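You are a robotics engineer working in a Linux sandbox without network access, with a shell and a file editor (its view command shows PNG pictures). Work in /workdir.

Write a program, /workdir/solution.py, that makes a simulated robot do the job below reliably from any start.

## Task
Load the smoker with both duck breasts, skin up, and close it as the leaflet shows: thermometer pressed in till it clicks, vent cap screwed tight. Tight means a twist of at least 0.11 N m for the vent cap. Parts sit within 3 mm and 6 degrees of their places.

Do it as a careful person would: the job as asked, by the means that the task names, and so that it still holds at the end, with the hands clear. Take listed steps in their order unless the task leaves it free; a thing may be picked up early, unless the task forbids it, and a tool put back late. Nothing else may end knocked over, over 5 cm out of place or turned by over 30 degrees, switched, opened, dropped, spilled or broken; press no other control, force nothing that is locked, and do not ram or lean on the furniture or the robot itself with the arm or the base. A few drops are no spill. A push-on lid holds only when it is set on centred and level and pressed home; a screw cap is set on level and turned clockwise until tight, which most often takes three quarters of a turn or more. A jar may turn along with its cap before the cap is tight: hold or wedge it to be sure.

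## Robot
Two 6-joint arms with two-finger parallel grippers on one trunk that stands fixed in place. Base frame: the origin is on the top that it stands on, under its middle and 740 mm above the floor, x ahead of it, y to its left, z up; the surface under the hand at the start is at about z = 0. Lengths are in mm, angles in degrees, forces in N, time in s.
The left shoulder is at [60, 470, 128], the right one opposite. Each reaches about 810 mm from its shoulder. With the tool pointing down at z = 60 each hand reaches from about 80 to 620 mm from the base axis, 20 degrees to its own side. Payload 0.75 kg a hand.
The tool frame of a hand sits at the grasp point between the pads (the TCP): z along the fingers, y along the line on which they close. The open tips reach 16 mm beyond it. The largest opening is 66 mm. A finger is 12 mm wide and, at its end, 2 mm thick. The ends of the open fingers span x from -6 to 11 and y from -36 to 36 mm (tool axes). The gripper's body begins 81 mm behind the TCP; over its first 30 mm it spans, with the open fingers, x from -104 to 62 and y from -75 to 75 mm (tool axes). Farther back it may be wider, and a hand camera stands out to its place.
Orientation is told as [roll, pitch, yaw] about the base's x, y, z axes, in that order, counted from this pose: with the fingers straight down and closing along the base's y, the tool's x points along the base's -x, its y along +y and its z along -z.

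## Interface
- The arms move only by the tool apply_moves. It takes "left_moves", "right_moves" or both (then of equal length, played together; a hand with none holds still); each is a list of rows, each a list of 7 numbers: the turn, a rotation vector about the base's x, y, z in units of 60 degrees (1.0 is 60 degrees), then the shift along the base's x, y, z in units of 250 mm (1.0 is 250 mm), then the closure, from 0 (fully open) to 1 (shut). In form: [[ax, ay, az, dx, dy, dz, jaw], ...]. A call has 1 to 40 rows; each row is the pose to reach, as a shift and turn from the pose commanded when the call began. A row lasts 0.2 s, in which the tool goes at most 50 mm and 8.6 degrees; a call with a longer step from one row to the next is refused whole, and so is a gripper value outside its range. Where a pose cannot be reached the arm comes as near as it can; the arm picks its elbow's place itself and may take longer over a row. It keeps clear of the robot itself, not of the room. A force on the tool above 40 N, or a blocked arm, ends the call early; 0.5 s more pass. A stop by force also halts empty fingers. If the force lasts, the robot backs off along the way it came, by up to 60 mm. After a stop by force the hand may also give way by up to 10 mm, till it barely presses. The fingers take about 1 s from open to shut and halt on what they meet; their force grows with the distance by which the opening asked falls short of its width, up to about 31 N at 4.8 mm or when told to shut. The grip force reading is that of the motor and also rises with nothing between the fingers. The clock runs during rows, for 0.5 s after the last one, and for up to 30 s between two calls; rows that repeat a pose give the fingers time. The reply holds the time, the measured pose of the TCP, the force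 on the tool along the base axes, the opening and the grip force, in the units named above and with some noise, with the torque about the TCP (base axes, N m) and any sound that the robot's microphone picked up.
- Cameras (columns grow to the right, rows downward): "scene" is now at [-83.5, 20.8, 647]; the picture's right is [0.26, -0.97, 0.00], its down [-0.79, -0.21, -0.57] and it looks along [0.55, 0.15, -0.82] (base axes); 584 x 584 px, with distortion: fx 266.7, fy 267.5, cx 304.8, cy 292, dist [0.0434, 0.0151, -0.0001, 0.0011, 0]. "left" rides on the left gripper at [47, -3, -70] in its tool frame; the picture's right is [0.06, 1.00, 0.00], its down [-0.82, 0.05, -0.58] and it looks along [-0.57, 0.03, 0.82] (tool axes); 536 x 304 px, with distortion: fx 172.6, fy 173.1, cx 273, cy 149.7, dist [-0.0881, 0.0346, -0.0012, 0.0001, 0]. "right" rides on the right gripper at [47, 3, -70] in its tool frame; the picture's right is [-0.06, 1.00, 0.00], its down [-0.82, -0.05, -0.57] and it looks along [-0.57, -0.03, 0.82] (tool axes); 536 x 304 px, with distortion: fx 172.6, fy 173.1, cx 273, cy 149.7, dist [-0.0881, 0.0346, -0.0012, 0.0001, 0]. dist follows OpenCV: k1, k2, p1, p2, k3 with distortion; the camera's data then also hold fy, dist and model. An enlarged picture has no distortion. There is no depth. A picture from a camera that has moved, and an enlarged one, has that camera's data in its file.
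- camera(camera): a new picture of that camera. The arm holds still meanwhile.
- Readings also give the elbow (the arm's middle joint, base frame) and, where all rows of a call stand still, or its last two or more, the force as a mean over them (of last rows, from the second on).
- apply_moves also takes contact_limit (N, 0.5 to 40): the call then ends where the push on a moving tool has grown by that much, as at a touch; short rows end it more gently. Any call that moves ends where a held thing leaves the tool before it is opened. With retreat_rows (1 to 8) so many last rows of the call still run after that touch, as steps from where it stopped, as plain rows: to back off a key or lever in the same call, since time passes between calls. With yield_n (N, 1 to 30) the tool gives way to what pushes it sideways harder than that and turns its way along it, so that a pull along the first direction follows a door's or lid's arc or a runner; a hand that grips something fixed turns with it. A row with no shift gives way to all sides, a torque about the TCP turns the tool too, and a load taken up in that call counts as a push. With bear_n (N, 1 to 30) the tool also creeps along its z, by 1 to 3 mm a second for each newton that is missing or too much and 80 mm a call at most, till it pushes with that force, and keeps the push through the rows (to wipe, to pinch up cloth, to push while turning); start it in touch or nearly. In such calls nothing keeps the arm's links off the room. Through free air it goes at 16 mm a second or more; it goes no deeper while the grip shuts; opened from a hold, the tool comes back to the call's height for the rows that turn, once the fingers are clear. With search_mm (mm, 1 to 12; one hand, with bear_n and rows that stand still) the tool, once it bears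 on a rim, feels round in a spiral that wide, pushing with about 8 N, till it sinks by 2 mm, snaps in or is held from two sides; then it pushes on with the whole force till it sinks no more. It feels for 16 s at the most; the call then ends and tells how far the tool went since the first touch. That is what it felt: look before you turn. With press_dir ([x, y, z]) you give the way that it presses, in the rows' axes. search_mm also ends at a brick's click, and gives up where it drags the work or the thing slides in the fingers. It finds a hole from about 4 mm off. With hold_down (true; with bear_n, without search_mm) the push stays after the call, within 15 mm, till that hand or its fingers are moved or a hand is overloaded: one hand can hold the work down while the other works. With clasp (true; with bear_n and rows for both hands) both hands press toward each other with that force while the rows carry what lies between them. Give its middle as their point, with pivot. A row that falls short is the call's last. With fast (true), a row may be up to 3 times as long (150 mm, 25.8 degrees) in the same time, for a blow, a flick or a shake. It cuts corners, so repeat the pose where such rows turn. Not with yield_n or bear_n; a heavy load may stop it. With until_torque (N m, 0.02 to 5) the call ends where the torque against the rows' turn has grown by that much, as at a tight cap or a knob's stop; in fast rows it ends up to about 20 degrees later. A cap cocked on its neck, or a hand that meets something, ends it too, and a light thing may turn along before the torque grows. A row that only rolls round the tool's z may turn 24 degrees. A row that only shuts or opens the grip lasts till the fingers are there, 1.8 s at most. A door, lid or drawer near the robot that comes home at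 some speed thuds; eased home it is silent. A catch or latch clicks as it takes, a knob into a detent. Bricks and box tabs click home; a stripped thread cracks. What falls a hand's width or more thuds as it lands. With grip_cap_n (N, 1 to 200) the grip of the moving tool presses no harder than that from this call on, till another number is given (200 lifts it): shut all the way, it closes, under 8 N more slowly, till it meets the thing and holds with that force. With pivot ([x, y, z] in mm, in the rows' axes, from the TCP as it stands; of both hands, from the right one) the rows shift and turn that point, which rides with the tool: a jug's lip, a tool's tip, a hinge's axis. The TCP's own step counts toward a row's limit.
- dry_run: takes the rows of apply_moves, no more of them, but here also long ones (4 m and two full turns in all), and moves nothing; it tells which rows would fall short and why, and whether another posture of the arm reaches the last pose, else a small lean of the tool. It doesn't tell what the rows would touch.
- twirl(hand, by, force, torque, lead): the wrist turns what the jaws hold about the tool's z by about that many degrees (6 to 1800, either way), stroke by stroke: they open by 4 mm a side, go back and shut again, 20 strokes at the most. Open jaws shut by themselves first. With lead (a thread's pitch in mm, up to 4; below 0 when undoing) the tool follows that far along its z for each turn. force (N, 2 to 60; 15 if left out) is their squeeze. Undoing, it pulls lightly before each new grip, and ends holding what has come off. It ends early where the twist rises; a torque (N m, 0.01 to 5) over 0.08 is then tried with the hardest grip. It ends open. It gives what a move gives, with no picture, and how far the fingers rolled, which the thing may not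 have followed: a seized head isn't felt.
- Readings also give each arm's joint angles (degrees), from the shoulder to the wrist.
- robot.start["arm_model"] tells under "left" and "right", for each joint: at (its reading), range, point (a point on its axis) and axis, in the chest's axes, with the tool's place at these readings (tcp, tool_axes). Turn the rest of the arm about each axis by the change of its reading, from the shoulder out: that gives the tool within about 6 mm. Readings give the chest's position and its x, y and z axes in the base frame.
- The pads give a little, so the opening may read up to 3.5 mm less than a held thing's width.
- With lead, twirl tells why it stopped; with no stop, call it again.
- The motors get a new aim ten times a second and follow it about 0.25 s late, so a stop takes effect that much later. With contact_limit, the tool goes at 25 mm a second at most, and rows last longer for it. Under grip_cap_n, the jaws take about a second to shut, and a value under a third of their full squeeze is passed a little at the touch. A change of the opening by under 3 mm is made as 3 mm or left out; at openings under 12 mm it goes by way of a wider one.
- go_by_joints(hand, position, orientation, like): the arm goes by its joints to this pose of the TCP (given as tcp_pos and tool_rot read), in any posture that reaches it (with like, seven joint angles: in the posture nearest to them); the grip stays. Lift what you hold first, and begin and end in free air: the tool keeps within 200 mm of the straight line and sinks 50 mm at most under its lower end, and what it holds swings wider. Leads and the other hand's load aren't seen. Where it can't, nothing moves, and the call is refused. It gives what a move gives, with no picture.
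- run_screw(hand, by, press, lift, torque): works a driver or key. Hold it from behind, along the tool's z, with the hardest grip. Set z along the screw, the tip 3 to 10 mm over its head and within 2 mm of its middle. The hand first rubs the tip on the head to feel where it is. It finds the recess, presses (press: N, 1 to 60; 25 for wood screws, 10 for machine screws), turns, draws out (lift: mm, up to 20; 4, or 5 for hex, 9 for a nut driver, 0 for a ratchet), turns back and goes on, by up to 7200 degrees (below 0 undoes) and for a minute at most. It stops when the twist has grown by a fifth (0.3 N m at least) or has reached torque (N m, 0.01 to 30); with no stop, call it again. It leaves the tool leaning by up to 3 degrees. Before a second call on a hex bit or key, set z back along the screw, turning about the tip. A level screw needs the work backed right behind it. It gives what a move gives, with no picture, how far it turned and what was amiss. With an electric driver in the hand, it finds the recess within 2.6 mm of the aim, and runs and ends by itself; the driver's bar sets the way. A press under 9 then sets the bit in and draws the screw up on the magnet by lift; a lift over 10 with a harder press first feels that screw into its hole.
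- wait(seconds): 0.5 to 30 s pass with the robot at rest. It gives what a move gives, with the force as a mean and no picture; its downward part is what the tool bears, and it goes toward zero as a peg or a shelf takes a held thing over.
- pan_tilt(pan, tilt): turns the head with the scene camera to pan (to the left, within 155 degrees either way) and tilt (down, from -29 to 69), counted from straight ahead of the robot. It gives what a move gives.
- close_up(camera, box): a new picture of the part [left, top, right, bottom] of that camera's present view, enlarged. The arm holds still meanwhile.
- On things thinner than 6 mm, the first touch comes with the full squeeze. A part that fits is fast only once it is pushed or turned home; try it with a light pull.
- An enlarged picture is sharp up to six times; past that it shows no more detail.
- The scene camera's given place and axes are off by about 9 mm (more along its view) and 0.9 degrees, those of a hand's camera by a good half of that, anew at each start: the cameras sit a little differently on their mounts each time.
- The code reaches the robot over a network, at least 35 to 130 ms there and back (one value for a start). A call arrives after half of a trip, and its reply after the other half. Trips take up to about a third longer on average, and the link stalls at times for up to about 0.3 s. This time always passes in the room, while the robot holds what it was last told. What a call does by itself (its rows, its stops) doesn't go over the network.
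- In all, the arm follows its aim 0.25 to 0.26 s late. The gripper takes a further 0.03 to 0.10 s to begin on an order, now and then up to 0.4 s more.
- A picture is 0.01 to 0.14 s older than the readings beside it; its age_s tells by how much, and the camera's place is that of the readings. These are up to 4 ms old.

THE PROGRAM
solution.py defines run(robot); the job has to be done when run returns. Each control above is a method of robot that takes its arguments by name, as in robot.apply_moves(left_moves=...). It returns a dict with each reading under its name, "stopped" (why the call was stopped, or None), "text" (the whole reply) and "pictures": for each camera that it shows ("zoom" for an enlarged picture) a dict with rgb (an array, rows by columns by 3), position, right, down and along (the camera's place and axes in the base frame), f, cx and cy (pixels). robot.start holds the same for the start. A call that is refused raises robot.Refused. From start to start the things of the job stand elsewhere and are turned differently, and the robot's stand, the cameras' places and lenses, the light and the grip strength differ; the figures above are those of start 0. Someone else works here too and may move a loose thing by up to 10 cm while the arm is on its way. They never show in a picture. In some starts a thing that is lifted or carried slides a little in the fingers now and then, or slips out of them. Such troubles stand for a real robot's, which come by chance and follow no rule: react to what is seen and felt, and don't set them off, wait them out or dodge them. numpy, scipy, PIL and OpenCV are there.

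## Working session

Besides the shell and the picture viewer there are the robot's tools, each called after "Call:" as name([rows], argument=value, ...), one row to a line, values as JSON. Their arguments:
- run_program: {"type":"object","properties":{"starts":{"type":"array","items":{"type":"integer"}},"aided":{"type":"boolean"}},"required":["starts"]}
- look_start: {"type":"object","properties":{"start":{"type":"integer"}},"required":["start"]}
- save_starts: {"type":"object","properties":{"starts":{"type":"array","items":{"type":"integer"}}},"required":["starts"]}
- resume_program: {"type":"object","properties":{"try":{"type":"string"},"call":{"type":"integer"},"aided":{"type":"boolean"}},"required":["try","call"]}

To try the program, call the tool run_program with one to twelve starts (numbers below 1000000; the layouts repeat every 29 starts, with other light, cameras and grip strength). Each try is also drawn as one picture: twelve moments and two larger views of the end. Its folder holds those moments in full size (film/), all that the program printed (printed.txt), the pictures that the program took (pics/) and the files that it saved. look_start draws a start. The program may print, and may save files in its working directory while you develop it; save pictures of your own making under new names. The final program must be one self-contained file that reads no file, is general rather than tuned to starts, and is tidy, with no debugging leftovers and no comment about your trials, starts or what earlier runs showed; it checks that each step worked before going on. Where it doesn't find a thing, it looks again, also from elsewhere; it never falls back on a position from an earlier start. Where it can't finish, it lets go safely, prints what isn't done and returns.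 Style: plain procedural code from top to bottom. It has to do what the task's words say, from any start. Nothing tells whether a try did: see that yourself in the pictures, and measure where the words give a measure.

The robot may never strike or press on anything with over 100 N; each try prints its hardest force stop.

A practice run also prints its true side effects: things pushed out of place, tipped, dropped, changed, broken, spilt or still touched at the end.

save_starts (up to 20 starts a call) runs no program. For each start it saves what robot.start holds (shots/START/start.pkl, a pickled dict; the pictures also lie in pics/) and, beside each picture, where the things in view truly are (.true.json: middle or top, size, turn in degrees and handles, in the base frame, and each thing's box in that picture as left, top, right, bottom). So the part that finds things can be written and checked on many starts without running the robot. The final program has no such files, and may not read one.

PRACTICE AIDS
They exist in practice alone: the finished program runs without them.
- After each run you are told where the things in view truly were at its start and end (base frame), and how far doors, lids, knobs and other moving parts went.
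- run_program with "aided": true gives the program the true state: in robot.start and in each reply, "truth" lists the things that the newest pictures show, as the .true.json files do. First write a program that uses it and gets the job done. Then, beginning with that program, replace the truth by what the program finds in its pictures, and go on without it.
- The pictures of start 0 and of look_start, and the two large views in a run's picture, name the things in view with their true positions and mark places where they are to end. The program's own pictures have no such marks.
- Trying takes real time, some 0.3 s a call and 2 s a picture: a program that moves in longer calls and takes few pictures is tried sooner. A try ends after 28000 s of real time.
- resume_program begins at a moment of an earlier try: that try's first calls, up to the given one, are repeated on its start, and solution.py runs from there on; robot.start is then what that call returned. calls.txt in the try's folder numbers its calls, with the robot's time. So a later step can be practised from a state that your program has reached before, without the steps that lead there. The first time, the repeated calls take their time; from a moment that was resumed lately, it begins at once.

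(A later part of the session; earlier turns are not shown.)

```bash
cd /workdir/runs; for s in 100; do echo == $s; grep -v "see#.* ok" 014_start$s/log.txt | cut -c1-170; done
```

```text
== 100
[7]   jaw l 26 -> 26.0 F0.1 moved -0.4 0.0 -0.2
[9]   jaw l 66 -> 66.0 F0.0 moved -0.1 0.0 -0.1
[9] calibrate_fingers ['left'] True
[11]   jaw r 26 -> 26.0 F0.2 moved -0.4 -0.1 0.2
[13]   jaw r 66 -> 66.0 F0.0 moved -0.5 -0.1 0.1
[13] calibrate_fingers ['right'] True
[13] [True]
[38] WAY lid right 4.657944118820476 24.000000000000004
[45]   jaw r 61 -> 61.1 F0.1 moved 0.3 0.8 -0.2
[55]   jaw r 0 -> 36.9 F32.7 moved 0.2 -0.1 0.2
[56] take ['lid', 'right'] True
[62]   see#19 r pan none q0.00 n0 m0.0 d 0.0 0.0 0.0 0.0 0.0 0.0
[70]   see#21 r pan none q0.00 n0 m0.0 d 0.0 0.0 0.0 0.0 0.0 0.0
[70]   off lid 0.8 18.6 0.2 xy -0.1 -0.8 F (-7.4, np.float64(0.13))
[78]   see#23 r pan none q0.00 n0 m0.0 d 0.0 0.0 0.0 0.0 0.0 0.0
[78]   off lid 2.3 11.7 0.6 xy 2.0 1.2 F (-4.4, np.float64(0.12))
[82]   see#25 r pan none q0.00 n0 m0.0 d 0.0 0.0 0.0 0.0 0.0 0.0
[82]   off lid 0.8 11.5 0.6 xy -0.0 0.8 F (-4.2, np.float64(0.12))
[84]   see#27 r pan none q0.00 n0 m0.0 d 0.0 0.0 0.0 0.0 0.0 0.0
[84]   off lid 0.3 -0.3 0.4 xy 0.1 0.2 F (0.4, np.float64(0.13))
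[84] put ['lid', 'pan'] True
[86]   jaw r 47 -> 46.8 F0.0 moved 0.7 0.8 -1.2
[89]   jaw r 66 -> 66.0 F0.1 moved -0.2 0.2 1.0
[89]   see#29 r pan none q0.00 n0 m0.0 d 0.0 0.0 0.0 0.0 0.0 0.0
[89]   off lid 0.8 0.1 0.4 xy 0.3 0.7 F 
[93]   off lid 0.4 -0.9 0.5 xy 0.3 0.1 F 
[93] TRUE lid 0.0 0.0 87.5 yaw 1 tilt 0
[93] WAY thermometer right 7.489150245477238 40.00000000000001
[101]   jaw r 66 -> 66.0 F0.1 moved -0.2 -0.1 -0.4
[108]   jaw r 0 -> 42.5 F32.5 moved 0.7 -0.1 0.1
[110] take ['thermometer', 'right'] True
[115]   see#37 s thermometer none q0.00 n0 m0.0 d 0.0 0.0 0.0 0.0 0.0 0.0
[123]   see#39 s thermometer none q0.00 n0 m0.0 d 0.0 0.0 0.0 0.0 0.0 0.0
[123]   off thermometer 0.7 54.9 0.4 xy 98.8 0.1 F (-3.1, np.float64(0.02))
[130]   see#41 s thermometer none q0.00 n0 m0.0 d 0.0 0.0 0.0 0.0 0.0 0.0
[130]   off thermometer 0.5 47.8 0.5 xy 99.2 0.4 F (-3.9, np.float64(0.02))
[139]   see#43 s thermometer none q0.00 n0 m0.0 d 0.0 0.0 0.0 0.0 0.0 0.0
[139]   off thermometer 1.3 35.9 0.3 xy 100.2 0.2 F (-2.8, np.float64(0.02))
[145]   see#45 s thermometer none q0.00 n0 m0.0 d 0.0 0.0 0.0 0.0 0.0 0.0
[145]   off thermometer 1.7 42.6 0.7 xy 100.1 2.0 F (-4.8, np.float64(0.02))
[153]   see#47 s thermometer none q0.00 n0 m0.0 d 0.0 0.0 0.0 0.0 0.0 0.0
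[153]   off thermometer 0.8 35.8 0.4 xy 98.4 1.1 F (-5.4, np.float64(0.02))
[156]   see#49 s thermometer none q0.00 n0 m0.0 d 0.0 0.0 0.0 0.0 0.0 0.0
[156]   off thermometer 1.2 24.1 2.1 xy 100.1 1.5 F (-0.8, np.float64(0.02))
[156] put ['thermometer', 'lid'] True
[157]    R 482.5 38.6 147.9 F [-2.5, -5.1, 9.4] Mz 0.009 q5 13.1 lag 2.03 w 42.2 32.5 
[158]   jaw r 54 -> 54.2 F0.1 moved -0.1 1.9 -7.4
[162]   jaw r 66 -> 66.0 F0.2 moved -0.4 0.2 3.9
[162]   see#50 r lid none q0.47 n17 m0.6 d 0.8 0.2 0.7 0.1 -0.1 -0.0
[162]   off thermometer 1.7 23.6 1.8 xy 100.8 1.3 F 
[166]   off thermometer 1.0 22.4 1.9 xy 100.2 1.2 F 
[166] TRUE lid 1.0 1.0 87.5 yaw 0 tilt 0
[166] TRUE thermometer 99.0 -0.5 94.0 yaw -130 tilt 2
[166] PRESS left 4.306307745766961 24.000000000000004
[173]   jaw l 66 -> 66.0 F0.0 moved 0.2 -0.7 0.2
[173]   off thermometer 0.7 22.7 1.9 xy 99.9 1.0 F 
[175]   jaw l 0 -> 0.0 F25.7 moved -0.4 -1.3 -0.4
[179]    R 482.0 39.0 164.5 F [14.2, -16.6, 4.4] Mz 0.011 q5 -5.6 lag -1.04 w 0.0 25.4 
[180]    R 482.8 39.4 163.0 F [13.2, -14.0, 3.9] Mz -0.049 q5 -5.5 lag -1.24 w 0.0 25.7 
[180]    R 483.1 39.7 161.6 F [13.8, -15.1, 5.8] Mz -0.001 q5 -5.5 lag -1.29 w 0.0 26.2 
[181]    R 483.0 39.8 161.4 F [12.7, -14.0, 6.8] Mz -0.020 q5 -5.6 lag -1.31 w 0.0 26.3 
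[182]    R 482.9 40.0 161.2 F [11.9, -12.9, 8.0] Mz 0.023 q5 -5.6 lag -1.32 w 0.0 25.8 
[183]    R 482.9 40.1 160.7 F [11.7, -10.4, 9.0] Mz 0.006 q5 -5.7 lag -1.33 w 0.0 25.2 
[184]    R 482.6 40.1 160.1 F [10.3, -8.8, 9.0] Mz 0.009 q5 -5.7 lag -1.32 w 0.0 25.9 
[185]    R 483.1 39.6 159.8 F [8.6, -9.3, 11.4] Mz 0.008 q5 -5.7 lag -1.43 w 0.0 26.2 
[186]    R 483.1 39.6 159.8 F [8.2, -8.2, 12.4] Mz -0.013 q5 -5.8 lag -1.44 w 0.0 26.0 
[187]    R 483.0 39.7 159.7 F [7.8, -8.4, 13.4] Mz 0.013 q5 -5.8 lag -1.44 w 0.0 26.2 
[188]    R 482.3 40.0 154.7 F [3.4, -3.3, 8.9] Mz 0.024 q5 -5.8 lag -1.57 w 0.0 25.3 
[189]    R 483.4 39.4 154.3 F [7.1, -7.0, 15.7] Mz 0.019 q5 -5.7 lag -1.71 w 0.0 25.9 
[190]    R 483.4 39.4 154.1 F [5.2, -5.9, 16.0] Mz -0.006 q5 -5.9 lag -1.59 w 0.0 26.3 
[191]    R 483.0 39.5 152.9 F [7.3, -7.0, 17.8] Mz -0.024 q5 -6.0 lag -1.54 w 0.0 25.3 
[192]    R 483.2 39.3 152.8 F [3.7, -3.5, 17.8] Mz 0.001 q5 -5.9 lag -1.68 w 0.0 25.7 
[193]    R 483.1 39.3 152.8 F [5.4, -4.4, 20.5] Mz -0.017 q5 -6.0 lag -1.66 w 0.0 25.5 
[193]    R 483.4 39.0 152.8 F [2.0, -3.0, 21.6] Mz -0.015 q5 -6.2 lag -1.54 w 0.0 25.6 
[194]    R 483.4 38.8 153.0 F [3.7, -3.1, 26.0] Mz -0.026 q5 -6.3 lag -1.53 w 0.0 25.8 
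[200]   jaw l 66 -> 66.0 F0.2 moved -0.1 -0.0 -0.4
[200]   see#54 l lid none q0.57 n25 m0.2 d 0.4 -0.0 0.1 -0.0 -0.0 0.0
[200]   off thermometer 0.8 14.8 2.0 xy 100.0 1.1 F 
[204] TRUE lid 1.0 1.0 87.5 yaw 0 tilt 0
[204] TRUE thermometer 99.1 0.5 85.0 yaw -129 tilt 1
[204] WAY cap right 0.5199410105108845 7.999999999999981
[210]   jaw r 56 -> 56.1 F0.0 moved -0.5 1.7 -0.6
[218]   jaw r 0 -> 31.3 F17.1 moved -0.1 1.3 2.7
[220] take ['cap', 'right'] True
[224]   see#61 s cap none q0.00 n0 m0.0 d 0.0 0.0 0.0 0.0 0.0 0.0
[230]   see#63 s cap none q0.00 n0 m0.0 d 0.0 0.0 0.0 0.0 0.0 0.0
[230]   off cap 1.6 23.9 0.6 xy -87.1 1.0 F (-6.5, np.float64(0.01))
[235]   see#65 s cap none q0.00 n0 m0.0 d 0.0 0.0 0.0 0.0 0.0 0.0
[235]   off cap 1.0 20.2 0.1 xy -87.1 -1.0 F (-2.0, np.float64(0.01))
[242]   see#67 s cap none q0.00 n0 m0.0 d 0.0 0.0 0.0 0.0 0.0 0.0
[242]   off cap 1.0 11.2 0.4 xy -88.2 -1.2 F (-3.7, np.float64(0.01))
[247]   see#69 s cap none q0.00 n0 m0.0 d 0.0 0.0 0.0 0.0 0.0 0.0
[247]   off cap 0.7 11.7 0.2 xy -87.1 -0.6 F (1.3, np.float64(0.01))
[250]   see#71 s cap none q0.00 n0 m0.0 d 0.0 0.0 0.0 0.0 0.0 0.0
[250]   off cap 0.9 -1.1 1.1 xy -86.7 -0.4 F (5.8, np.float64(0.01))
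[250] put ['cap', 'lid'] True
[251]   jaw r 42 -> 41.2 F0.0 moved 0.1 -0.2 -1.7
[255]   jaw r 66 -> 66.0 F0.0 moved -0.2 0.2 -0.2
[255]   off cap 0.8 -0.5 1.6 xy -86.8 -0.3 F 
[259]   off cap 0.6 -1.1 0.8 xy -87.0 -0.5 F 
[259] TRUE lid -0.0 0.0 87.5 yaw 0 tilt 0
[259] TRUE thermometer 99.1 0.5 85.0 yaw -129 tilt 1
[259] TRUE cap -88.1 0.1 102.5 yaw -57 tilt 0
[259] TIGHT left 0.8615690516019454
[268]   jaw l 56 -> 56.1 F0.1 moved -0.0 -0.4 -0.3
[278]   jaw l 0 -> 30.4 F19.3 moved -0.1 -1.4 3.9
[279]    R 298.1 30.3 121.5 F [7.3, -13.9, 4.3] Mz 0.033 q5 -142.9 lag 0.45 w 30.4 19.0 
[280]    R 297.9 30.4 121.5 F [5.0, -11.3, 2.3] Mz -0.019 q5 -128.7 lag 1.27 w 30.4 18.8 
[281]    R 297.2 31.2 121.5 F [1.4, -3.0, -0.5] Mz -0.081 q5 -113.5 lag 0.99 w 30.4 19.1 
[282]    R 297.1 31.4 121.6 F [3.6, -10.8, -0.2] Mz -0.028 q5 -98.0 lag 0.51 w 30.4 19.2 
[283]    R 297.0 31.7 121.4 F [4.3, -11.0, 2.6] Mz -0.002 q5 -83.1 lag 0.64 w 30.4 19.2 
[284]    R 296.7 31.7 121.4 F [0.5, -4.3, 0.3] Mz -0.030 q5 -68.0 lag 0.56 w 30.4 19.0 
[285]    R 296.9 32.0 121.4 F [-1.3, 1.2, -0.4] Mz -0.055 q5 -52.8 lag 0.32 w 30.4 19.4 
[286]    R 297.2 32.2 121.5 F [-1.0, 0.7, -0.7] Mz -0.043 q5 -37.8 lag 0.31 w 30.4 19.3 
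[287]    R 297.7 32.6 121.3 F [-1.4, 0.0, -0.4] Mz -0.064 q5 -22.4 lag -0.03 w 30.4 19.6 
[288]    R 297.9 32.8 121.5 F [-0.3, -0.5, 0.0] Mz -0.060 q5 -7.4 lag -0.12 w 30.4 18.9 
[289]    R 297.9 33.6 122.5 F [-4.8, 7.9, -2.1] Mz -0.041 q5 7.8 lag -0.30 w 30.4 19.6 
[290]    R 298.3 34.0 124.4 F [-6.0, 9.5, -7.7] Mz -0.074 q5 22.7 lag -0.16 w 30.4 19.0 
[291]    R 298.2 34.3 125.2 F [-6.4, 11.6, -7.9] Mz -0.044 q5 37.8 lag -0.24 w 30.4 19.3 
[292]    R 297.7 34.6 128.3 F [-6.9, 14.1, -9.0] Mz -0.069 q5 52.7 lag -0.21 w 30.4 19.6 
[293]    R 298.0 34.2 130.0 F [-7.0, 11.2, -5.9] Mz -0.062 q5 67.7 lag -0.15 w 30.4 19.2 
[294]    R 298.4 33.7 130.0 F [-4.4, 8.1, -6.0] Mz -0.051 q5 82.8 lag -0.23 w 30.4 19.0 
[295]    R 298.5 33.7 129.9 F [-1.8, 2.6, -3.2] Mz -0.054 q5 97.2 lag 0.36 w 30.4 19.2 
[296]    R 298.6 33.6 129.9 F [-6.2, 12.7, -5.9] Mz -0.060 q5 111.9 lag 0.66 w 30.1 19.4 
[297]    R 298.7 33.4 129.9 F [-1.3, 3.1, -2.3] Mz -0.033 q5 127.1 lag 0.41 w 30.1 18.7 
[298]    R 298.5 33.2 129.9 F [-3.5, 7.6, -4.2] Mz -0.040 q5 142.1 lag 0.39 w 30.1 18.8 
[299]    R 298.7 32.7 130.2 F [-1.7, 4.4, -3.3] Mz -0.060 q5 156.9 lag 0.67 w 30.4 18.5 
[301]   jaw l 50 -> 50.2 F0.0 moved -0.8 -0.0 -0.2
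[303]   off cap 0.7 -1.3 0.9 xy -87.7 0.4 F 
[303] TRUE lid -0.0 0.0 87.5 yaw -1 tilt 0
[303] TRUE thermometer 98.0 -1.4 85.0 yaw -129 tilt 0
[303] TRUE cap -88.0 2.1 101.5 yaw 4 tilt 0
[317]   jaw l 56 -> 55.2 F0.1 moved -0.3 -0.5 -0.3
[323]   jaw l 0 -> 30.4 F19.3 moved 0.6 0.6 -2.4
[324]    R 297.2 32.8 119.0 F [2.8, -5.5, 15.0] Mz -0.042 q5 -143.5 lag 0.59 w 30.4 19.0 
[325]    R 297.3 32.9 118.8 F [3.4, -8.3, 15.1] Mz -0.015 q5 -128.8 lag 0.88 w 30.4 18.7 
[326]    R 297.4 32.8 118.7 F [3.6, -6.1, 14.1] Mz -0.015 q5 -114.0 lag 1.08 w 30.4 19.6 
[327]    R 297.5 32.7 118.6 F [3.1, -8.2, 15.1] Mz -0.026 q5 -98.8 lag 0.94 w 30.4 19.0 
[328]    R 297.7 32.8 118.6 F [-0.3, -0.2, 11.5] Mz -0.048 q5 -83.7 lag 0.86 w 30.4 19.2 
[329]    R 297.7 32.7 118.5 F [0.7, -2.2, 13.7] Mz 0.002 q5 -68.5 lag 0.57 w 30.4 19.5 
[330]    R 297.7 32.6 118.4 F [0.0, -1.1, 10.8] Mz 0.010 q5 -53.3 lag 0.39 w 30.4 19.0 
[331]    R 297.9 32.5 118.2 F [-0.7, 0.3, 12.1] Mz -0.003 q5 -38.2 lag 0.31 w 30.4 19.2 
[332]    R 297.8 32.3 118.1 F [-4.7, 5.7, 6.5] Mz -0.020 q5 -23.0 lag 0.11 w 30.4 19.3 
[333]    R 297.8 32.3 118.0 F [-5.3, 7.0, 3.6] Mz -0.013 q5 -7.7 lag -0.14 w 30.4 19.8 
[334]    R 297.7 32.2 117.9 F [-4.7, 6.4, 2.9] Mz -0.034 q5 7.1 lag 0.07 w 30.4 19.8 
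[335]    R 297.6 32.4 117.8 F [-4.9, 5.4, 2.7] Mz -0.092 q5 22.5 lag -0.39 w 30.4 18.8 
[336]    R 297.6 32.3 117.7 F [-7.4, 11.2, 1.9] Mz -0.058 q5 37.3 lag -0.19 w 30.4 19.1 
[337]    R 297.4 32.4 117.6 F [-3.0, 3.9, 2.0] Mz -0.042 q5 52.1 lag 0.03 w 30.4 18.7 
[338]    R 297.4 32.3 117.5 F [-8.0, 10.3, 1.4] Mz -0.065 q5 67.0 lag 0.10 w 30.4 19.2 
[339]    R 297.3 32.3 117.4 F [-5.2, 8.7, 2.0] Mz -0.061 q5 81.8 lag 0.30 w 30.4 19.7 
[340]    R 297.1 32.5 117.3 F [-4.8, 4.7, 3.5] Mz -0.077 q5 96.9 lag 0.22 w 30.4 19.5 
[341]    R 297.1 32.6 117.2 F [-0.9, 0.5, 7.4] Mz -0.058 q5 111.5 lag 0.59 w 30.4 19.7 
[342]    R 297.1 32.6 117.1 F [2.6, -4.9, 11.7] Mz -0.069 q5 126.6 lag 0.51 w 30.4 19.0 
[343]    R 297.1 32.7 117.0 F [0.4, -3.1, 9.8] Mz -0.030 q5 141.6 lag 0.47 w 30.4 19.6 
[344]    R 297.2 32.8 116.9 F [1.8, -3.9, 10.4] Mz -0.049 q5 156.4 lag 0.72 w 30.4 19.1 
[346]   jaw l 50 -> 50.2 F0.0 moved -0.0 -0.1 -0.0
[348]   off cap 0.4 -3.2 1.5 xy -88.0 -0.1 F 
[348] TRUE lid -0.0 0.0 87.5 yaw -1 tilt 0
[348] TRUE thermometer 98.0 -0.4 85.0 yaw -129 tilt 0
[348] TRUE cap -88.0 2.1 100.5 yaw 64 tilt 0
[362]   jaw l 56 -> 55.2 F0.0 moved -0.3 0.0 0.1
[370]   jaw l 0 -> 30.4 F19.4 moved 0.7 1.2 -2.5
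[370]    R 298.4 32.9 119.5 F [4.0, -5.7, 13.9] Mz -0.005 q5 -143.0 lag 0.66 w 30.4 19.4 
[372]    R 298.7 32.8 119.4 F [0.3, 0.2, 8.9] Mz -0.038 q5 -128.6 lag 1.20 w 30.4 19.0 
[372]    R 298.9 32.6 119.2 F [-1.5, 3.0, 7.9] Mz -0.009 q5 -113.1 lag 0.74 w 30.4 19.4 
[373]    R 299.0 32.1 119.0 F [3.4, -7.1, 15.1] Mz -0.059 q5 -98.2 lag 0.85 w 30.4 20.1 
[374]    R 299.2 32.1 118.8 F [3.8, -7.5, 14.5] Mz -0.010 q5 -83.1 lag 0.74 w 30.4 19.5 
[375]    R 299.3 31.9 118.7 F [1.7, -4.0, 10.4] Mz -0.041 q5 -68.0 lag 0.62 w 30.4 19.3 
[376]    R 299.2 31.8 118.6 F [0.2, -2.9, 6.6] Mz 0.018 q5 -52.7 lag 0.35 w 30.4 18.6 
[377]    R 299.1 31.8 118.8 F [4.0, -5.5, 11.5] Mz -0.024 q5 -37.9 lag 0.49 w 30.4 19.3 
[378]    R 299.0 31.8 118.6 F [4.1, -9.6, 11.8] Mz -0.036 q5 -22.5 lag 0.08 w 30.4 20.1 
[379]    R 298.9 31.7 118.5 F [-3.8, 5.7, 2.6] Mz -0.009 q5 -7.2 lag -0.23 w 30.4 19.3 
[380]    R 298.7 31.8 118.5 F [-5.8, 8.8, 0.1] Mz -0.006 q5 7.8 lag -0.17 w 30.4 19.9 
[381]    R 298.5 31.8 118.1 F [-5.6, 10.0, 0.4] Mz -0.068 q5 22.5 lag 0.12 w 30.4 19.5 
[382]    R 298.3 31.8 118.1 F [-5.9, 8.6, -1.0] Mz -0.066 q5 37.7 lag -0.07 w 30.4 19.5 
[383]    R 298.1 31.9 118.0 F [-5.8, 7.2, 0.6] Mz -0.031 q5 52.6 lag 0.03 w 30.4 19.1 
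[384]    R 298.0 31.9 117.9 F [-7.9, 12.2, -0.5] Mz -0.054 q5 67.7 lag -0.10 w 30.4 19.6 
[385]    R 297.6 31.8 117.9 F [-3.4, 2.2, 4.6] Mz -0.031 q5 82.5 lag 0.14 w 30.4 19.9 
[386]    R 297.6 32.0 117.9 F [-3.2, 2.7, 5.3] Mz -0.034 q5 97.5 lag 0.09 w 30.4 19.2 
[387]    R 297.6 32.1 117.7 F [-4.7, 5.4, 4.0] Mz -0.056 q5 112.5 lag 0.09 w 30.4 19.4 
[388]    R 297.6 32.2 117.6 F [-1.0, 0.1, 7.5] Mz -0.057 q5 127.1 lag 0.48 w 30.4 19.9 
[390]    R 297.8 32.5 117.2 F [0.5, -2.7, 8.5] Mz -0.037 q5 141.8 lag 0.81 w 30.4 19.5 
[391]    R 297.9 32.6 117.2 F [-0.9, -2.3, 8.4] Mz -0.081 q5 156.7 lag 0.88 w 30.4 19.2 
[393]   jaw l 50 -> 50.2 F0.2 moved 0.0 -0.1 -0.1
[395]   off cap 0.4 -4.7 1.3 xy -88.1 -0.0 F 
[395] TRUE lid 1.0 -0.0 87.5 yaw -1 tilt 0
[395] TRUE thermometer 99.0 -1.5 85.0 yaw -129 tilt 0
[395] TRUE cap -87.0 2.0 99.5 yaw 124 tilt 0
```

```bash
cd /workdir/runs; for s in 99; do echo == $s; grep -v "see#.* ok" 014_start$s/log.txt | cut -c1-170; done
```

```text
== 99
[6]   jaw l 26 -> 25.9 F0.0 moved -0.2 0.0 -0.1
[8]   jaw l 66 -> 65.9 F0.0 moved -0.1 0.0 -0.0
[8] calibrate_fingers ['left'] True
[10]   jaw r 26 -> 25.9 F0.1 moved -0.5 -0.3 0.6
[12]   jaw r 66 -> 65.9 F0.0 moved -0.2 0.1 -0.2
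[12] calibrate_fingers ['right'] True
[12] [True]
[38] WAY lid right 2.8851218760134465 16.000000000000018
[42]   jaw r 61 -> 61.1 F0.1 moved 1.6 1.7 0.1
[47]   jaw r 0 -> 37.1 F33.2 moved 0.0 -0.3 -0.9
[49] take ['lid', 'right'] True
[53]   see#19 r pan none q0.00 n0 m0.0 d 0.0 0.0 0.0 0.0 0.0 0.0
[54]   see#21 r pan none q0.00 n0 m0.0 d 0.0 0.0 0.0 0.0 0.0 0.0
[54]   off lid 0.3 20.5 0.5 xy -0.3 0.0 F (-9.3, np.float64(0.06))
[62]   see#23 r pan none q0.00 n0 m0.0 d 0.0 0.0 0.0 0.0 0.0 0.0
[62]   off lid 1.4 10.7 0.5 xy -1.3 -0.3 F (-9.5, np.float64(0.06))
[68]   see#25 r pan none q0.00 n0 m0.0 d 0.0 0.0 0.0 0.0 0.0 0.0
[68]   off lid 2.8 15.9 1.0 xy -0.9 2.6 F (-10.7, np.float64(0.06))
[75]   see#27 r pan none q0.00 n0 m0.0 d 0.0 0.0 0.0 0.0 0.0 0.0
[75]   off lid 1.1 10.4 0.3 xy -1.1 -0.4 F (-5.8, np.float64(0.05))
[82]   see#29 r pan none q0.00 n0 m0.0 d 0.0 0.0 0.0 0.0 0.0 0.0
[82]   off lid 1.5 7.2 0.7 xy -0.9 -1.2 F (-0.1, np.float64(0.06))
[85]   see#31 r pan none q0.00 n0 m0.0 d 0.0 0.0 0.0 0.0 0.0 0.0
[85]   off lid 0.5 11.9 0.6 xy 0.3 0.4 F (-1.7, np.float64(0.06))
[88]   see#33 r pan none q0.00 n0 m0.0 d 0.0 0.0 0.0 0.0 0.0 0.0
[88]   off lid 5.1 4.3 2.4 xy -0.2 5.1 F (4.1, np.float64(0.06))
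[90]   see#35 r pan none q0.00 n0 m0.0 d 0.0 0.0 0.0 0.0 0.0 0.0
[90]   off lid 0.8 11.8 0.8 xy 0.7 -0.2 F (-3.1, np.float64(0.06))
[93]   see#37 r pan none q0.00 n0 m0.0 d 0.0 0.0 0.0 0.0 0.0 0.0
[93]   off lid 1.1 2.8 1.0 xy -0.1 1.1 F (3.7, np.float64(0.05))
[95]   see#39 r pan none q0.00 n0 m0.0 d 0.0 0.0 0.0 0.0 0.0 0.0
[95]   off lid 0.3 11.1 0.4 xy 0.2 -0.2 F (-9.9, np.float64(0.05))
[97]   see#41 r pan none q0.00 n0 m0.0 d 0.0 0.0 0.0 0.0 0.0 0.0
[97]   off lid 1.1 5.3 0.5 xy 0.6 0.9 F (0.1, np.float64(0.05))
[98]   see#43 r pan none q0.00 n0 m0.0 d 0.0 0.0 0.0 0.0 0.0 0.0
[98]   off lid 0.1 11.4 0.0 xy 0.1 0.1 F (-10.5, np.float64(0.05))
[100]   see#45 r pan none q0.00 n0 m0.0 d 0.0 0.0 0.0 0.0 0.0 0.0
[100]   off lid 1.5 4.0 1.8 xy -0.3 1.4 F (7.3, np.float64(0.04))
[100] put ['lid', 'pan'] False
[106] WAY lid right 2.4015786785395354 10.791097386729803
[111]   see#49 r pan none q0.00 n0 m0.0 d 0.0 0.0 0.0 0.0 0.0 0.0
[118]   see#51 r pan none q0.00 n0 m0.0 d 0.0 0.0 0.0 0.0 0.0 0.0
[118]   off lid 0.5 18.9 0.5 xy 0.0 -0.5 F (-0.2, np.float64(0.05))
[126]   see#53 r pan none q0.00 n0 m0.0 d 0.0 0.0 0.0 0.0 0.0 0.0
[126]   off lid 3.1 6.6 0.9 xy -0.3 -3.0 F (0.0, np.float64(0.05))
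[133]   see#55 r pan none q0.00 n0 m0.0 d 0.0 0.0 0.0 0.0 0.0 0.0
[133]   off lid 0.5 8.7 0.2 xy 0.4 0.2 F (-0.5, np.float64(0.04))
[135]   see#57 r pan none q0.00 n0 m0.0 d 0.0 0.0 0.0 0.0 0.0 0.0
[135]   off lid 0.3 12.2 0.3 xy -0.0 -0.2 F (-7.2, np.float64(0.04))
[137]   see#59 r pan none q0.00 n0 m0.0 d 0.0 0.0 0.0 0.0 0.0 0.0
[137]   off lid 0.9 0.6 0.1 xy 0.6 0.6 F (5.7, np.float64(0.04))
[137] put ['lid', 'pan'] True
[138]   jaw r 47 -> 46.4 F0.1 moved 0.5 0.2 -0.5
[141]   jaw r 66 -> 65.6 F0.0 moved 0.4 0.1 2.0
[141]   off lid 0.7 -0.0 0.5 xy -0.1 0.7 F 
[146]   off lid 0.8 -0.0 0.5 xy 0.5 0.6 F 
[146] TRUE lid -0.0 0.0 87.5 yaw 1 tilt 0
[146] WAY thermometer right 2.5028370596852296 24.00000000000002
[150]   jaw r 66 -> 65.6 F0.1 moved -0.1 0.2 -0.5
[157]   jaw r 0 -> 42.2 F33.4 moved 0.9 0.2 0.6
[158] take ['thermometer', 'right'] True
[163]   see#68 r thermometer FAIL q0.17 n67 m0.8 d -0.1 0.1 -0.5 0.4 0.0 0.0
[163]   see#69 s thermometer none q0.48 n13 m1.0 d 0.8 -3.2 2.1 -0.9 -0.2 0.1
[166]   see#71 s thermometer none q0.00 n0 m0.0 d 0.0 0.0 0.0 0.0 0.0 0.0
[166]   off thermometer 3.7 52.1 0.2 xy 97.7 -2.8 F (-1.0, np.float64(0.02))
[172]   see#73 s thermometer none q0.00 n0 m0.0 d 0.0 0.0 0.0 0.0 0.0 0.0
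[172]   off thermometer 0.3 48.0 0.2 xy 99.0 1.0 F (-4.4, np.float64(0.02))
[179]   see#75 s thermometer none q0.00 n0 m0.0 d 0.0 0.0 0.0 0.0 0.0 0.0
[179]   off thermometer 1.5 32.0 0.8 xy 98.9 -0.9 F (-2.0, np.float64(0.02))
[184]   see#77 s thermometer none q0.00 n0 m0.0 d 0.0 0.0 0.0 0.0 0.0 0.0
[184]   off thermometer 0.5 36.4 0.8 xy 98.8 0.3 F (-1.1, np.float64(0.02))
[186]   see#79 s thermometer none q0.00 n0 m0.0 d 0.0 0.0 0.0 0.0 0.0 0.0
[186]   off thermometer 3.5 29.2 0.9 xy 99.7 4.0 F (7.4, np.float64(0.02))
[189]   see#80 r thermometer FAIL q0.43 n74 m1.4 d -0.4 0.3 -0.9 0.7 0.4 -0.1
[189]   see#81 s thermometer none q0.00 n0 m0.0 d 0.0 0.0 0.0 0.0 0.0 0.0
[189]   off thermometer 6.2 41.2 16.8 xy 96.9 -5.3 F (0.3, np.float64(0.02))
[196]   see#83 s thermometer none q0.47 n28 m1.2 d -0.4 1.6 0.0 0.1 -0.0 -0.1
[196]   off thermometer 1.9 38.1 1.5 xy 100.1 1.9 F (-6.3, np.float64(0.02))
[199]   off thermometer 4.0 35.3 0.8 xy 100.0 4.3 F (-2.3, np.float64(0.02))
[201]   off thermometer 0.6 36.3 1.0 xy 99.4 0.5 F (-1.6, np.float64(0.02))
[203]   off thermometer 1.1 32.5 1.4 xy 99.6 1.1 F (7.3, np.float64(0.02))
[211]   off thermometer 0.9 38.8 0.0 xy 98.9 1.1 F (-5.4, np.float64(0.02))
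[217]   off thermometer 0.6 37.8 0.2 xy 99.4 0.1 F (-3.5, np.float64(0.02))
[220]   off thermometer 3.4 34.0 1.4 xy 99.5 3.5 F (7.0, np.float64(0.02))
[228]   off thermometer 0.9 38.2 0.2 xy 98.9 1.0 F (-5.6, np.float64(0.02))
[230]   off thermometer 0.4 26.5 0.2 xy 98.9 0.5 F (2.9, np.float64(0.02))
[230] put ['thermometer', 'lid'] True
[232]    R 444.3 -20.8 145.6 F [0.5, -1.2, 4.2] Mz 0.053 q5 -55.9 lag 3.34 w 41.9 31.6 
[233]   jaw r 54 -> 54.1 F0.0 moved -0.6 -0.1 -3.3
[236]   jaw r 66 -> 65.9 F0.0 moved 1.9 -0.7 2.3
[236]   off thermometer 1.8 21.2 1.4 xy 99.1 1.9 F 
[241]   off thermometer 1.2 21.6 1.3 xy 99.2 1.3 F 
[241] TRUE lid 0.9 0.3 87.5 yaw 1 tilt 0
[241] TRUE thermometer 97.7 1.9 93.0 yaw -24 tilt 2
[241] PRESS right 3.0664503425640537 24.00000000000002
[248]   jaw r 66 -> 65.9 F0.0 moved 0.2 0.5 0.3
[248]   off thermometer 1.0 21.5 1.3 xy 99.2 1.1 F 
[250]   jaw r 0 -> 0.0 F25.6 moved 0.7 2.5 0.9
[252]    R 445.8 -18.9 164.9 F [13.7, 16.8, 3.8] Mz 0.035 q5 -5.6 lag 0.59 w 0.0 25.4 
[255]    R 445.3 -20.5 158.7 F [9.6, 10.3, 9.8] Mz -0.008 q5 -6.0 lag 0.98 w 0.0 25.4 
[258]    R 445.6 -20.4 154.9 F [6.3, 6.3, 15.6] Mz -0.026 q5 -6.2 lag 1.17 w 0.0 26.6 
[260]    R 446.3 -19.8 153.4 F [2.7, 2.2, 22.4] Mz -0.096 q5 -6.6 lag 1.59 w 0.0 25.2 
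[263]    R 447.5 -17.9 153.2 F [2.7, 1.3, 28.7] Mz -0.087 q5 -6.7 lag 1.75 w 0.0 25.9 
[265]    R 449.1 -16.7 152.8 F [3.1, 3.1, 36.1] Mz -0.087 q5 -7.0 lag 2.00 w 0.0 26.4 
[269]   jaw r 66 -> 65.9 F0.0 moved 0.7 -0.2 1.8
[269]   off thermometer 0.6 7.6 1.2 xy 99.6 -0.1 F 
[273] TRUE lid -1.0 -0.3 87.5 yaw -1 tilt 0
[273] TRUE thermometer 97.4 -2.0 80.0 yaw -23 tilt 1
[273] WAY cap right 1.3926279742230991 7.999999999999981
[278]   jaw r 56 -> 56.0 F0.0 moved -0.6 1.1 -1.1
[290]   STOP stopped in row 1 (right hand): the force on the tool passed its limit at 57 N (the readings are from after the stop); the commanded pose is now the measured 
[292]   jaw r 0 -> 31.4 F18.1 moved 0.4 0.7 0.1
[293] take ['cap', 'right'] True
[300]   see#111 r lid FAIL q0.12 n60 m1.4 d -2.6 -0.8 -0.0 -0.2 0.1 0.2
[300]   see#111 r lid FAIL q0.22 n59 m1.3 d -2.9 -0.8 3.1 -1.0 1.9 -1.5
[300]   see#111 r cap none q0.15 n10 m0.4 d 0.2 -0.1 -0.2 -0.0 -0.0 0.0
[300]   see#112 s lid none q0.12 n20 m0.2 d -0.4 -0.5 -0.1 0.3 -0.2 -0.6
[300]   see#112 s cap none q0.00 n0 m0.0 d 0.0 0.0 0.0 0.0 0.0 0.0
[300] put ['cap', 'lid'] False
[312] no way cap
```

```bash
cd /workdir/runs; for s in 88 140; do echo == $s; grep -v "see#.* \(ok\|none\)" 014_start$s/log.txt | sed -n '/WAY therm/,$p' | cut -c1-130 | awk '/ R /{n++; if(/Mz/ && n%2==0 && $0 !~ /w 0.0/) next} {print}' | head -90; done
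```

```text
== 88
[292] WAY thermometer right 1.4976789562323554 15.999999999999995
[297]   jaw r 66 -> 65.9 F0.1 moved -0.5 0.4 -0.3
[304]   jaw r 0 -> 42.2 F33.2 moved -0.2 -0.1 -0.3
[305] take ['thermometer', 'right'] True
[310]   see#116 r thermometer FAIL q0.13 n64 m0.5 d 0.2 -0.0 0.2 -0.3 -0.1 -0.0
[310]   see#117 s thermometer FAIL q0.25 n36 m0.4 d 0.0 -0.9 0.7 -0.3 -0.0 0.0
[313]   off thermometer 0.5 50.7 1.3 xy -98.2 0.0 F (-1.9, np.float64(0.02))
[321]   off thermometer 1.1 38.5 0.5 xy -99.0 0.3 F (-7.6, np.float64(0.02))
[324]   off thermometer 0.3 36.2 0.4 xy -98.5 -0.6 F (-0.9, np.float64(0.02))
[326]   off thermometer 2.0 29.8 0.7 xy -98.7 -2.5 F (5.4, np.float64(0.02))
[333]   off thermometer 1.8 36.9 0.1 xy -99.3 -1.7 F (-6.1, np.float64(0.02))
[340]   off thermometer 1.6 35.4 0.7 xy -98.3 1.3 F (-2.2, np.float64(0.02))
[341]   off thermometer 0.7 36.8 0.6 xy -97.7 0.5 F (-2.9, np.float64(0.02))
[342]   off thermometer 1.3 27.7 0.2 xy -97.5 -1.3 F (5.3, np.float64(0.02))
[342] put ['thermometer', 'lid'] True
[344]    R 419.4 -15.8 149.7 F [0.6, 0.6, 7.1] Mz -0.077 q5 -12.6 lag 1.43 w 42.2 32.6 
[346]   jaw r 54 -> 54.4 F0.1 moved 0.1 -0.0 0.0
[349]   jaw r 66 -> 65.9 F0.1 moved -0.1 -0.0 1.8
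[349]   see#134 r thermometer FAIL q0.30 n101 m1.2 d -0.1 1.5 1.2 -1.2 1.0 0.0
[349]   see#134 r thermometer FAIL q0.32 n103 m0.8 d -0.1 1.4 1.2 -2.5 0.8 0.0
[349]   off thermometer 2.9 23.6 0.7 xy -98.1 -2.9 F 
[354]   see#135 s thermometer FAIL q0.41 n108 m2.6 d -1.0 4.3 0.5 -8.5 2.3 0.0
[354]   off thermometer 3.6 22.3 15.1 xy -101.2 -1.4 F 
[354] TRUE lid 0.3 -0.9 87.5 yaw 180 tilt 0
[354] TRUE thermometer -99.2 -6.7 97.0 yaw 165 tilt 18
[354] PRESS left 2.5848475730862033 24.000000000000004
[361]   jaw l 66 -> 65.9 F0.1 moved -0.3 -0.5 -0.9
[361]   off thermometer 1.6 24.8 15.3 xy -99.1 -1.1 F 
[363]   jaw l 0 -> 0.0 F25.7 moved -0.5 -0.7 0.4
[370]    R 424.4 -2.1 165.3 F [-2.7, 4.5, -4.1] Mz 0.012 q5 -1.7 lag -0.81 w 0.0 25.6 
[371]    R 425.8 -3.3 166.5 F [9.0, -8.9, 3.0] Mz 0.040 q5 -1.7 lag -0.58 w 0.0 25.9 
[372]    R 425.9 -4.0 164.6 F [9.2, -9.0, 3.4] Mz 0.000 q5 -1.4 lag -0.60 w 0.0 25.9 
[373]    R 426.3 -4.3 162.2 F [10.8, -10.2, 4.7] Mz 0.024 q5 -1.1 lag -0.65 w 0.0 25.7 
[373]    R 427.3 -4.2 161.5 F [10.2, -9.9, 7.7] Mz 0.060 q5 -0.8 lag -0.72 w 0.0 25.2 
[374]    R 428.5 -3.7 160.9 F [10.6, -9.1, 9.6] Mz 0.043 q5 -0.5 lag -0.78 w 0.0 25.4 
[375]    R 428.4 -3.6 159.3 F [8.4, -7.8, 7.5] Mz 0.018 q5 -0.5 lag -0.64 w 0.0 25.6 
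[376]    R 428.4 -3.3 155.8 F [7.9, -6.6, 7.4] Mz 0.046 q5 -0.1 lag -0.71 w 0.0 25.8 
[377]    R 428.3 -3.2 154.5 F [10.5, -8.6, 11.5] Mz 0.028 q5 0.1 lag -0.76 w 0.0 25.9 
[378]    R 428.6 -3.2 154.2 F [10.8, -8.0, 12.1] Mz 0.018 q5 0.4 lag -0.76 w 0.0 26.1 
[379]    R 429.2 -3.7 154.1 F [9.3, -7.7, 14.3] Mz 0.055 q5 0.5 lag -0.65 w 0.0 25.8 
[379]    R 429.8 -3.7 153.6 F [8.5, -7.0, 14.8] Mz 0.065 q5 1.1 lag -0.95 w 0.0 26.2 
[380]    R 430.5 -4.2 153.2 F [8.6, -5.3, 16.9] Mz 0.051 q5 1.2 lag -0.83 w 0.0 25.6 
[381]    R 430.7 -4.4 153.1 F [7.9, -5.2, 18.6] Mz 0.079 q5 1.4 lag -0.80 w 0.0 26.0 
[382]    R 430.9 -4.3 153.0 F [7.3, -4.9, 20.3] Mz 0.057 q5 1.8 lag -0.89 w 0.0 25.4 
[383]    R 431.3 -4.8 152.5 F [6.6, -3.6, 21.0] Mz 0.053 q5 2.1 lag -1.00 w 0.0 25.7 
[384]    R 431.9 -5.2 152.4 F [7.3, -3.8, 22.7] Mz 0.064 q5 2.2 lag -0.82 w 0.0 26.2 
[384]    R 432.0 -5.7 150.3 F [8.6, -6.0, 21.6] Mz 0.045 q5 2.5 lag -0.90 w 0.0 25.6 
[389]   jaw l 66 -> 65.9 F0.0 moved -0.6 -0.8 1.5
[389]   see#138 l thermometer FAIL q0.42 n94 m3.4 d -2.4 -6.6 -11.8 0.7 0.2 -1.1
[389]   off thermometer 3.8 11.8 9.0 xy -97.8 3.7 F 
[393] TRUE lid 0.3 -0.9 87.5 yaw 180 tilt 0
[393] TRUE thermometer -97.1 -0.6 81.0 yaw 143 tilt 1
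[393] WAY cap right 0.30510055979595085 7.999999999999981
[398]   jaw r 56 -> 55.9 F0.1 moved 0.4 1.3 -0.2
[398]   see#140 r cap FAIL q0.10 n62 m1.6 d 6.7 -5.9 0.7 0.2 0.1 -0.1
[398]   see#140 r cap FAIL q0.14 n62 m1.8 d 1.4 -13.1 -1.5 -1.6 0.5 -0.1
[398] take ['cap', 'right'] False
[404] WAY cap right 0.2886287532662491 7.999999999999981
[409]   jaw r 56 -> 55.9 F0.0 moved -0.2 1.1 -0.1
[417]   jaw r 0 -> 31.4 F19.1 moved 1.5 2.1 2.1
[419] take ['cap', 'right'] True
[428]   off cap 0.7 20.9 0.8 xy 88.3 -0.2 F (3.2, np.float64(0.01))
[431]   off cap 0.6 11.6 0.2 xy 88.5 -0.6 F (2.2, np.float64(0.01))
[433]   off cap 0.3 -0.6 0.1 xy 89.2 -0.3 F (4.8, np.float64(0.01))
[433] put ['cap', 'lid'] True
[435]   jaw r 42 -> 41.4 F0.0 moved -0.1 -0.0 -0.4
[440]   jaw r 66 -> 65.9 F0.0 moved 0.0 0.1 0.1
[440]   off cap 0.4 -1.6 1.1 xy 89.3 0.0 F 
[444]   off cap 0.3 -1.6 0.6 xy 89.2 0.1 F 
[444] TRUE lid 0.3 -0.9 87.5 yaw 180 tilt 0
[444] TRUE thermometer -97.1 -0.6 81.0 yaw 143 tilt 1
[444] TRUE cap 89.2 -1.0 102.5 yaw -120 tilt 0
[444] TIGHT left 0.9274216412085647
[453]   jaw l 56 -> 55.9 F0.0 moved -0.2 -0.2 0.1
[464]   jaw l 0 -> 31.1 F18.9 moved -0.7 -0.8 0.3
[466]    R 241.3 40.0 120.5 F [4.0, -8.7, 11.5] Mz -0.039 q5 -127.4 lag 1.14 w 31.1 18.7 
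[469]    R 240.4 40.1 117.8 F [4.0, -9.3, 9.7] Mz -0.051 q5 -97.3 lag 1.07 w 30.3 19.6 
[471]    R 240.3 40.5 117.3 F [1.2, -5.2, 8.1] Mz 0.017 q5 -66.9 lag 0.58 w 30.3 19.4 
[473]    R 240.7 41.1 117.1 F [1.2, -2.1, 5.9] Mz -0.000 q5 -36.7 lag 0.46 w 30.3 19.1 
[475]    R 241.4 41.9 116.9 F [1.7, -2.7, 4.1] Mz -0.031 q5 -5.9 lag -0.32 w 30.3 19.1 
[477]    R 242.0 43.1 116.9 F [-4.6, 11.1, 0.5] Mz -0.070 q5 23.6 lag 0.08 w 30.3 19.1 
[479]    R 242.4 43.4 116.8 F [-4.5, 10.8, 0.5] Mz -0.066 q5 53.8 lag -0.06 w 30.3 19.1 
[481]    R 243.2 42.8 116.7 F [-3.1, 11.5, 0.2] Mz -0.056 q5 83.6 lag 0.15 w 30.3 19.5 
[483]    R 243.5 42.4 116.6 F [-0.2, 2.1, -0.4] Mz -0.091 q5 113.4 lag 0.37 w 30.3 19.2 
[485]    R 243.3 41.6 116.3 F [-0.5, 3.4, 0.3] Mz -0.085 q5 143.0 lag 0.69 w 30.3 18.8 
[487]   jaw l 50 -> 50.3 F0.1 moved -1.1 0.1 0.3
[489]   off cap 1.1 -2.6 0.4 xy 89.5 -1.1 F 
[489] TRUE lid 0.7 -1.9 87.5 yaw 180 tilt 0
[489] TRUE thermometer -97.1 -0.6 81.0 yaw 143 tilt 0
[489] TRUE cap 88.6 -2.3 101.5 yaw -68 tilt 0
== 140
[78] WAY thermometer right 1.6004274513661707 15.999999999999995
[82]   jaw r 66 -> 65.9 F0.1 moved -0.1 0.2 -0.7
[92]   jaw r 0 -> 42.4 F28.8 moved 1.0 -0.1 2.0
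[93] take ['thermometer', 'right'] True
[98]   see#34 r thermometer FAIL q0.10 n62 m1.0 d 0.0 -0.1 -0.5 0.4 0.0 0.0
[98]   see#34 r thermometer FAIL q0.34 n72 m2.4 d 2.1 -15.1 0.2 -12.6 -2.0 1.5
[98]   see#35 s thermometer FAIL q0.34 n36 m0.2 d -0.1 0.2 0.6 0.5 0.1 -0.1
[98]   see#35 s thermometer FAIL q0.34 n35 m0.2 d -0.1 0.3 1.0 0.6 0.1 -0.1
[98] put ['thermometer', 'lid'] False
[105] WAY thermometer right 0.49041468757680756 15.648820846679124
[115]   off thermometer 1.9 45.4 1.4 xy 96.0 0.9 F (-3.4, np.float64(0.02))
[118]   off thermometer 0.5 48.2 1.2 xy 97.9 1.7 F (-5.3, np.float64(0.02))
[122]   off thermometer 0.6 36.5 0.2 xy 97.6 1.1 F (3.5, np.float64(0.02))
[123]   off thermometer 0.7 29.7 0.2 xy 97.8 1.8 F (3.9, np.float64(0.02))
[132]   off thermometer 2.2 34.6 1.1 xy 96.1 0.6 F (0.2, np.float64(0.02))
[140]   off thermometer 1.8 34.1 1.0 xy 96.5 1.2 F (-1.3, np.float64(0.02))
[147]   off thermometer 1.2 37.8 1.2 xy 97.3 1.9 F (-2.2, np.float64(0.02))
[150]   off thermometer 0.3 37.6 0.6 xy 98.1 1.0 F (-0.4, np.float64(0.02))
[153]   off thermometer 0.3 27.2 0.3 xy 98.7 1.1 F (4.1, np.float64(0.02))
[153] put ['thermometer', 'lid'] True
[154]    R 432.1 -37.8 143.6 F [0.5, 0.3, 6.9] Mz -0.098 q5 1.7 lag 3.45 w 42.2 28.7 
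[156]   jaw r 54 -> 54.4 F0.1 moved 0.1 -0.1 -0.1
[159]   jaw r 66 -> 65.9 F0.0 moved 0.3 0.2 1.8
[159]   off thermometer 0.7 21.6 1.0 xy 98.6 1.8 F 
[163]   off thermometer 0.5 21.6 0.7 xy 98.4 1.7 F 
[163] TRUE lid -0.2 1.0 87.5 yaw 0 tilt 0
[163] TRUE thermometer 98.5 0.2 93.0 yaw -25 tilt 0
[163] PRESS right 2.361957733257526 15.999999999999995
[170]   jaw r 66 -> 65.9 F0.0 moved 0.5 0.6 0.6
[170]   off thermometer 0.5 21.4 0.7 xy 98.4 1.7 F 
[173]   jaw r 0 -> 0.0 F19.7 moved -0.3 1.4 -0.2
[180]    R 434.7 -35.9 167.0 F [11.0, 14.1, 2.2] Mz -0.016 q5 0.6 lag 0.50 w 0.0 19.7 
[181]    R 434.3 -36.1 165.6 F [14.1, 15.0, 4.1] Mz 0.015 q5 0.6 lag 0.49 w 0.0 20.2 
[182]    R 434.8 -35.4 162.7 F [12.2, 13.5, 4.2] Mz -0.023 q5 0.6 lag 0.49 w 0.0 19.6 
[183]    R 435.6 -35.3 161.1 F [12.0, 14.2, 5.2] Mz -0.038 q5 0.6 lag 0.45 w 0.0 19.9 
[184]    R 435.3 -35.5 161.0 F [12.2, 13.4, 6.5] Mz -0.016 q5 0.6 lag 0.46 w 0.0 19.5 
[185]    R 435.3 -35.5 160.9 F [10.1, 13.7, 7.4] Mz 0.053 q5 0.5 lag 0.54 w 0.0 20.0 
[185]    R 435.4 -35.5 160.5 F [10.2, 12.1, 9.3] Mz -0.023 q5 0.5 lag 0.56 w 0.0 20.4 
[186]    R 435.0 -35.3 157.6 F [10.3, 12.3, 8.6] Mz -0.011 q5 0.4 lag 0.66 w 0.0 20.4 
[187]    R 435.0 -35.2 154.9 F [9.5, 11.8, 9.4] Mz -0.009 q5 0.5 lag 0.55 w 0.0 19.5 
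[188]    R 434.9 -35.2 154.4 F [8.4, 11.3, 11.0] Mz 0.008 q5 0.4 lag 0.64 w 0.0 20.1 
[189]    R 435.2 -34.8 153.8 F [7.4, 9.5, 12.3] Mz -0.004 q5 0.3 lag 0.78 w 0.0 20.3 
[190]    R 435.4 -34.6 153.6 F [7.6, 9.3, 13.4] Mz -0.008 q5 0.4 lag 0.67 w 0.0 20.4 
[191]    R 435.8 -33.9 153.2 F [6.3, 8.9, 15.2] Mz -0.015 q5 0.4 lag 0.66 w 0.0 19.5 
[192]    R 435.8 -33.8 153.2 F [5.1, 8.2, 17.2] Mz -0.020 q5 0.4 lag 0.67 w 0.0 20.3 
[193]    R 435.6 -33.9 153.0 F [4.6, 6.6, 19.1] Mz -0.009 q5 0.4 lag 0.68 w 0.0 19.9 
[194]    R 435.6 -34.0 153.0 F [3.5, 5.5, 20.9] Mz -0.021 q5 0.3 lag 0.70 w 0.0 20.0 
[195]    R 435.5 -34.0 152.6 F [3.5, 5.0, 23.1] Mz -0.048 q5 0.3 lag 0.72 w 0.0 19.9 
[195]    R 435.5 -34.2 152.2 F [3.4, 4.2, 25.4] Mz -0.012 q5 0.3 lag 0.75 w 0.0 19.7 
[200]   jaw r 66 -> 65.5 F0.1 moved 0.1 0.9 -0.3
[200]   off thermometer 0.4 12.8 0.8 xy 98.4 1.6 F 
[204] TRUE lid -0.2 1.0 87.5 yaw 0 tilt 0
[204] TRUE thermometer 98.5 0.2 84.0 yaw -23 tilt 1
[204] WAY cap right 0.044958321952479084 8.537736462515939e-07
[210]   jaw r 56 -> 55.4 F0.0 moved -0.8 2.4 -0.3
[220]   jaw r 0 -> 30.7 F18.4 moved 0.8 1.6 1.3
[222] take ['cap', 'right'] True
[232]   off cap 2.3 20.4 1.2 xy -89.8 -0.5 F (-4.2, np.float64(0.01))
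[237]   off cap 0.4 19.8 0.3 xy -88.1 1.6 F (-3.5, np.float64(0.01))
[242]   off cap 1.2 12.6 0.4 xy -87.7 0.5 F (-3.9, np.float64(0.01))
[249]   off cap 1.5 9.6 0.4 xy -86.9 1.4 F (0.9, np.float64(0.01))
[256]   off cap 2.4 9.0 0.5 xy -87.3 -0.8 F (3.6, np.float64(0.01))
[263]   off cap 0.6 12.0 0.9 xy -88.1 0.8 F (3.9, np.float64(0.01))
[265]   off cap 0.3 1.1 0.3 xy -88.1 1.2 F (3.2, np.float64(0.01))
[265] put ['cap', 'lid'] True
[266]   jaw r 42 -> 41.4 F0.1 moved -0.0 -0.2 -1.3
[270]   jaw r 66 -> 65.9 F0.1 moved -0.3 0.5 2.4
[270]   off cap 0.4 0.1 0.5 xy -88.3 1.0 F 
[274]   off cap 0.1 -1.0 0.3 xy -88.4 1.3 F 
[274] TRUE lid -0.2 1.0 87.5 yaw 0 tilt 0
[274] TRUE thermometer 97.5 -0.1 84.0 yaw -23 tilt 1
[274] TRUE cap -88.5 1.1 102.5 yaw -31 tilt 0
[274] TIGHT right 0.9236556166724772
[286]   jaw r 56 -> 56.1 F0.0 moved -0.0 0.8 -0.5
[297]   jaw r 0 -> 30.4 F28.9 moved 0.9 -0.1 -0.2
[299]    R 253.2 8.2 122.6 F [4.2, 6.0, 10.4] Mz -0.042 q5 -129.1 lag 0.15 w 30.4 28.8 
[301]    R 252.8 8.4 122.4 F [5.5, 12.1, 14.1] Mz -0.058 q5 -99.8 lag 0.86 w 30.4 29.0 
[303]    R 253.0 8.8 122.3 F [4.8, 12.2, 14.4] Mz -0.048 q5 -69.7 lag 0.77 w 30.2 29.1 
[305]    R 253.4 9.1 122.0 F [5.9, 11.5, 15.5] Mz -0.100 q5 -39.9 lag 0.89 w 30.2 29.1 
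[307]    R 253.7 8.9 121.7 F [5.3, 9.2, 10.6] Mz -0.076 q5 -10.0 lag 1.06 w 30.2 28.7 
[309]    R 254.2 8.7 121.5 F [4.8, 9.8, 13.5] Mz -0.074 q5 20.4 lag 0.66 w 30.2 29.1 
[311]    R 254.4 8.3 121.3 F [2.0, 4.7, 9.5] Mz -0.086 q5 50.6 lag 0.45 w 30.2 29.1 
[313]    R 254.0 7.5 121.2 F [0.3, -2.4, 7.3] Mz -0.028 q5 81.1 lag -0.03 w 30.2 29.5 
[315]    R 253.7 7.3 120.7 F [-0.7, -7.5, -0.2] Mz -0.035 q5 111.3 lag -0.30 w 30.2 29.1 
[318]    R 253.0 6.6 120.7 F [-3.1, -10.8, 0.4] Mz -0.050 q5 141.1 lag -0.06 w 30.0 29.4 
[320]   jaw r 50 -> 50.2 F0.0 moved -1.0 0.6 -0.5
[322]   off cap 0.9 -1.7 1.0 xy -88.7 0.5 F 
[322] TRUE lid -1.0 -0.2 87.5 yaw 0 tilt 0
[322] TRUE thermometer 97.5 -0.1 84.0 yaw -23 tilt 0
[322] TRUE cap -88.3 0.1 101.5 yaw 28 tilt 0
```

```bash
cd /workdir/runs; ls 014_start99; grep -il "click" 014_start*/* 2>/dev/null; head -c 1500 014_start99/printed.txt; tail -5 014_start99/calls.txt
```

```text
calls.txt
drv.pkl
film
film.png
log.txt
ov
pics
printed.txt
solution.py
views.pkl
330 302.6 s apply_moves
331 309.2 s apply_moves
332 312.0 s apply_moves
333 312.0 s close_up
334 312.1 s close_up
```

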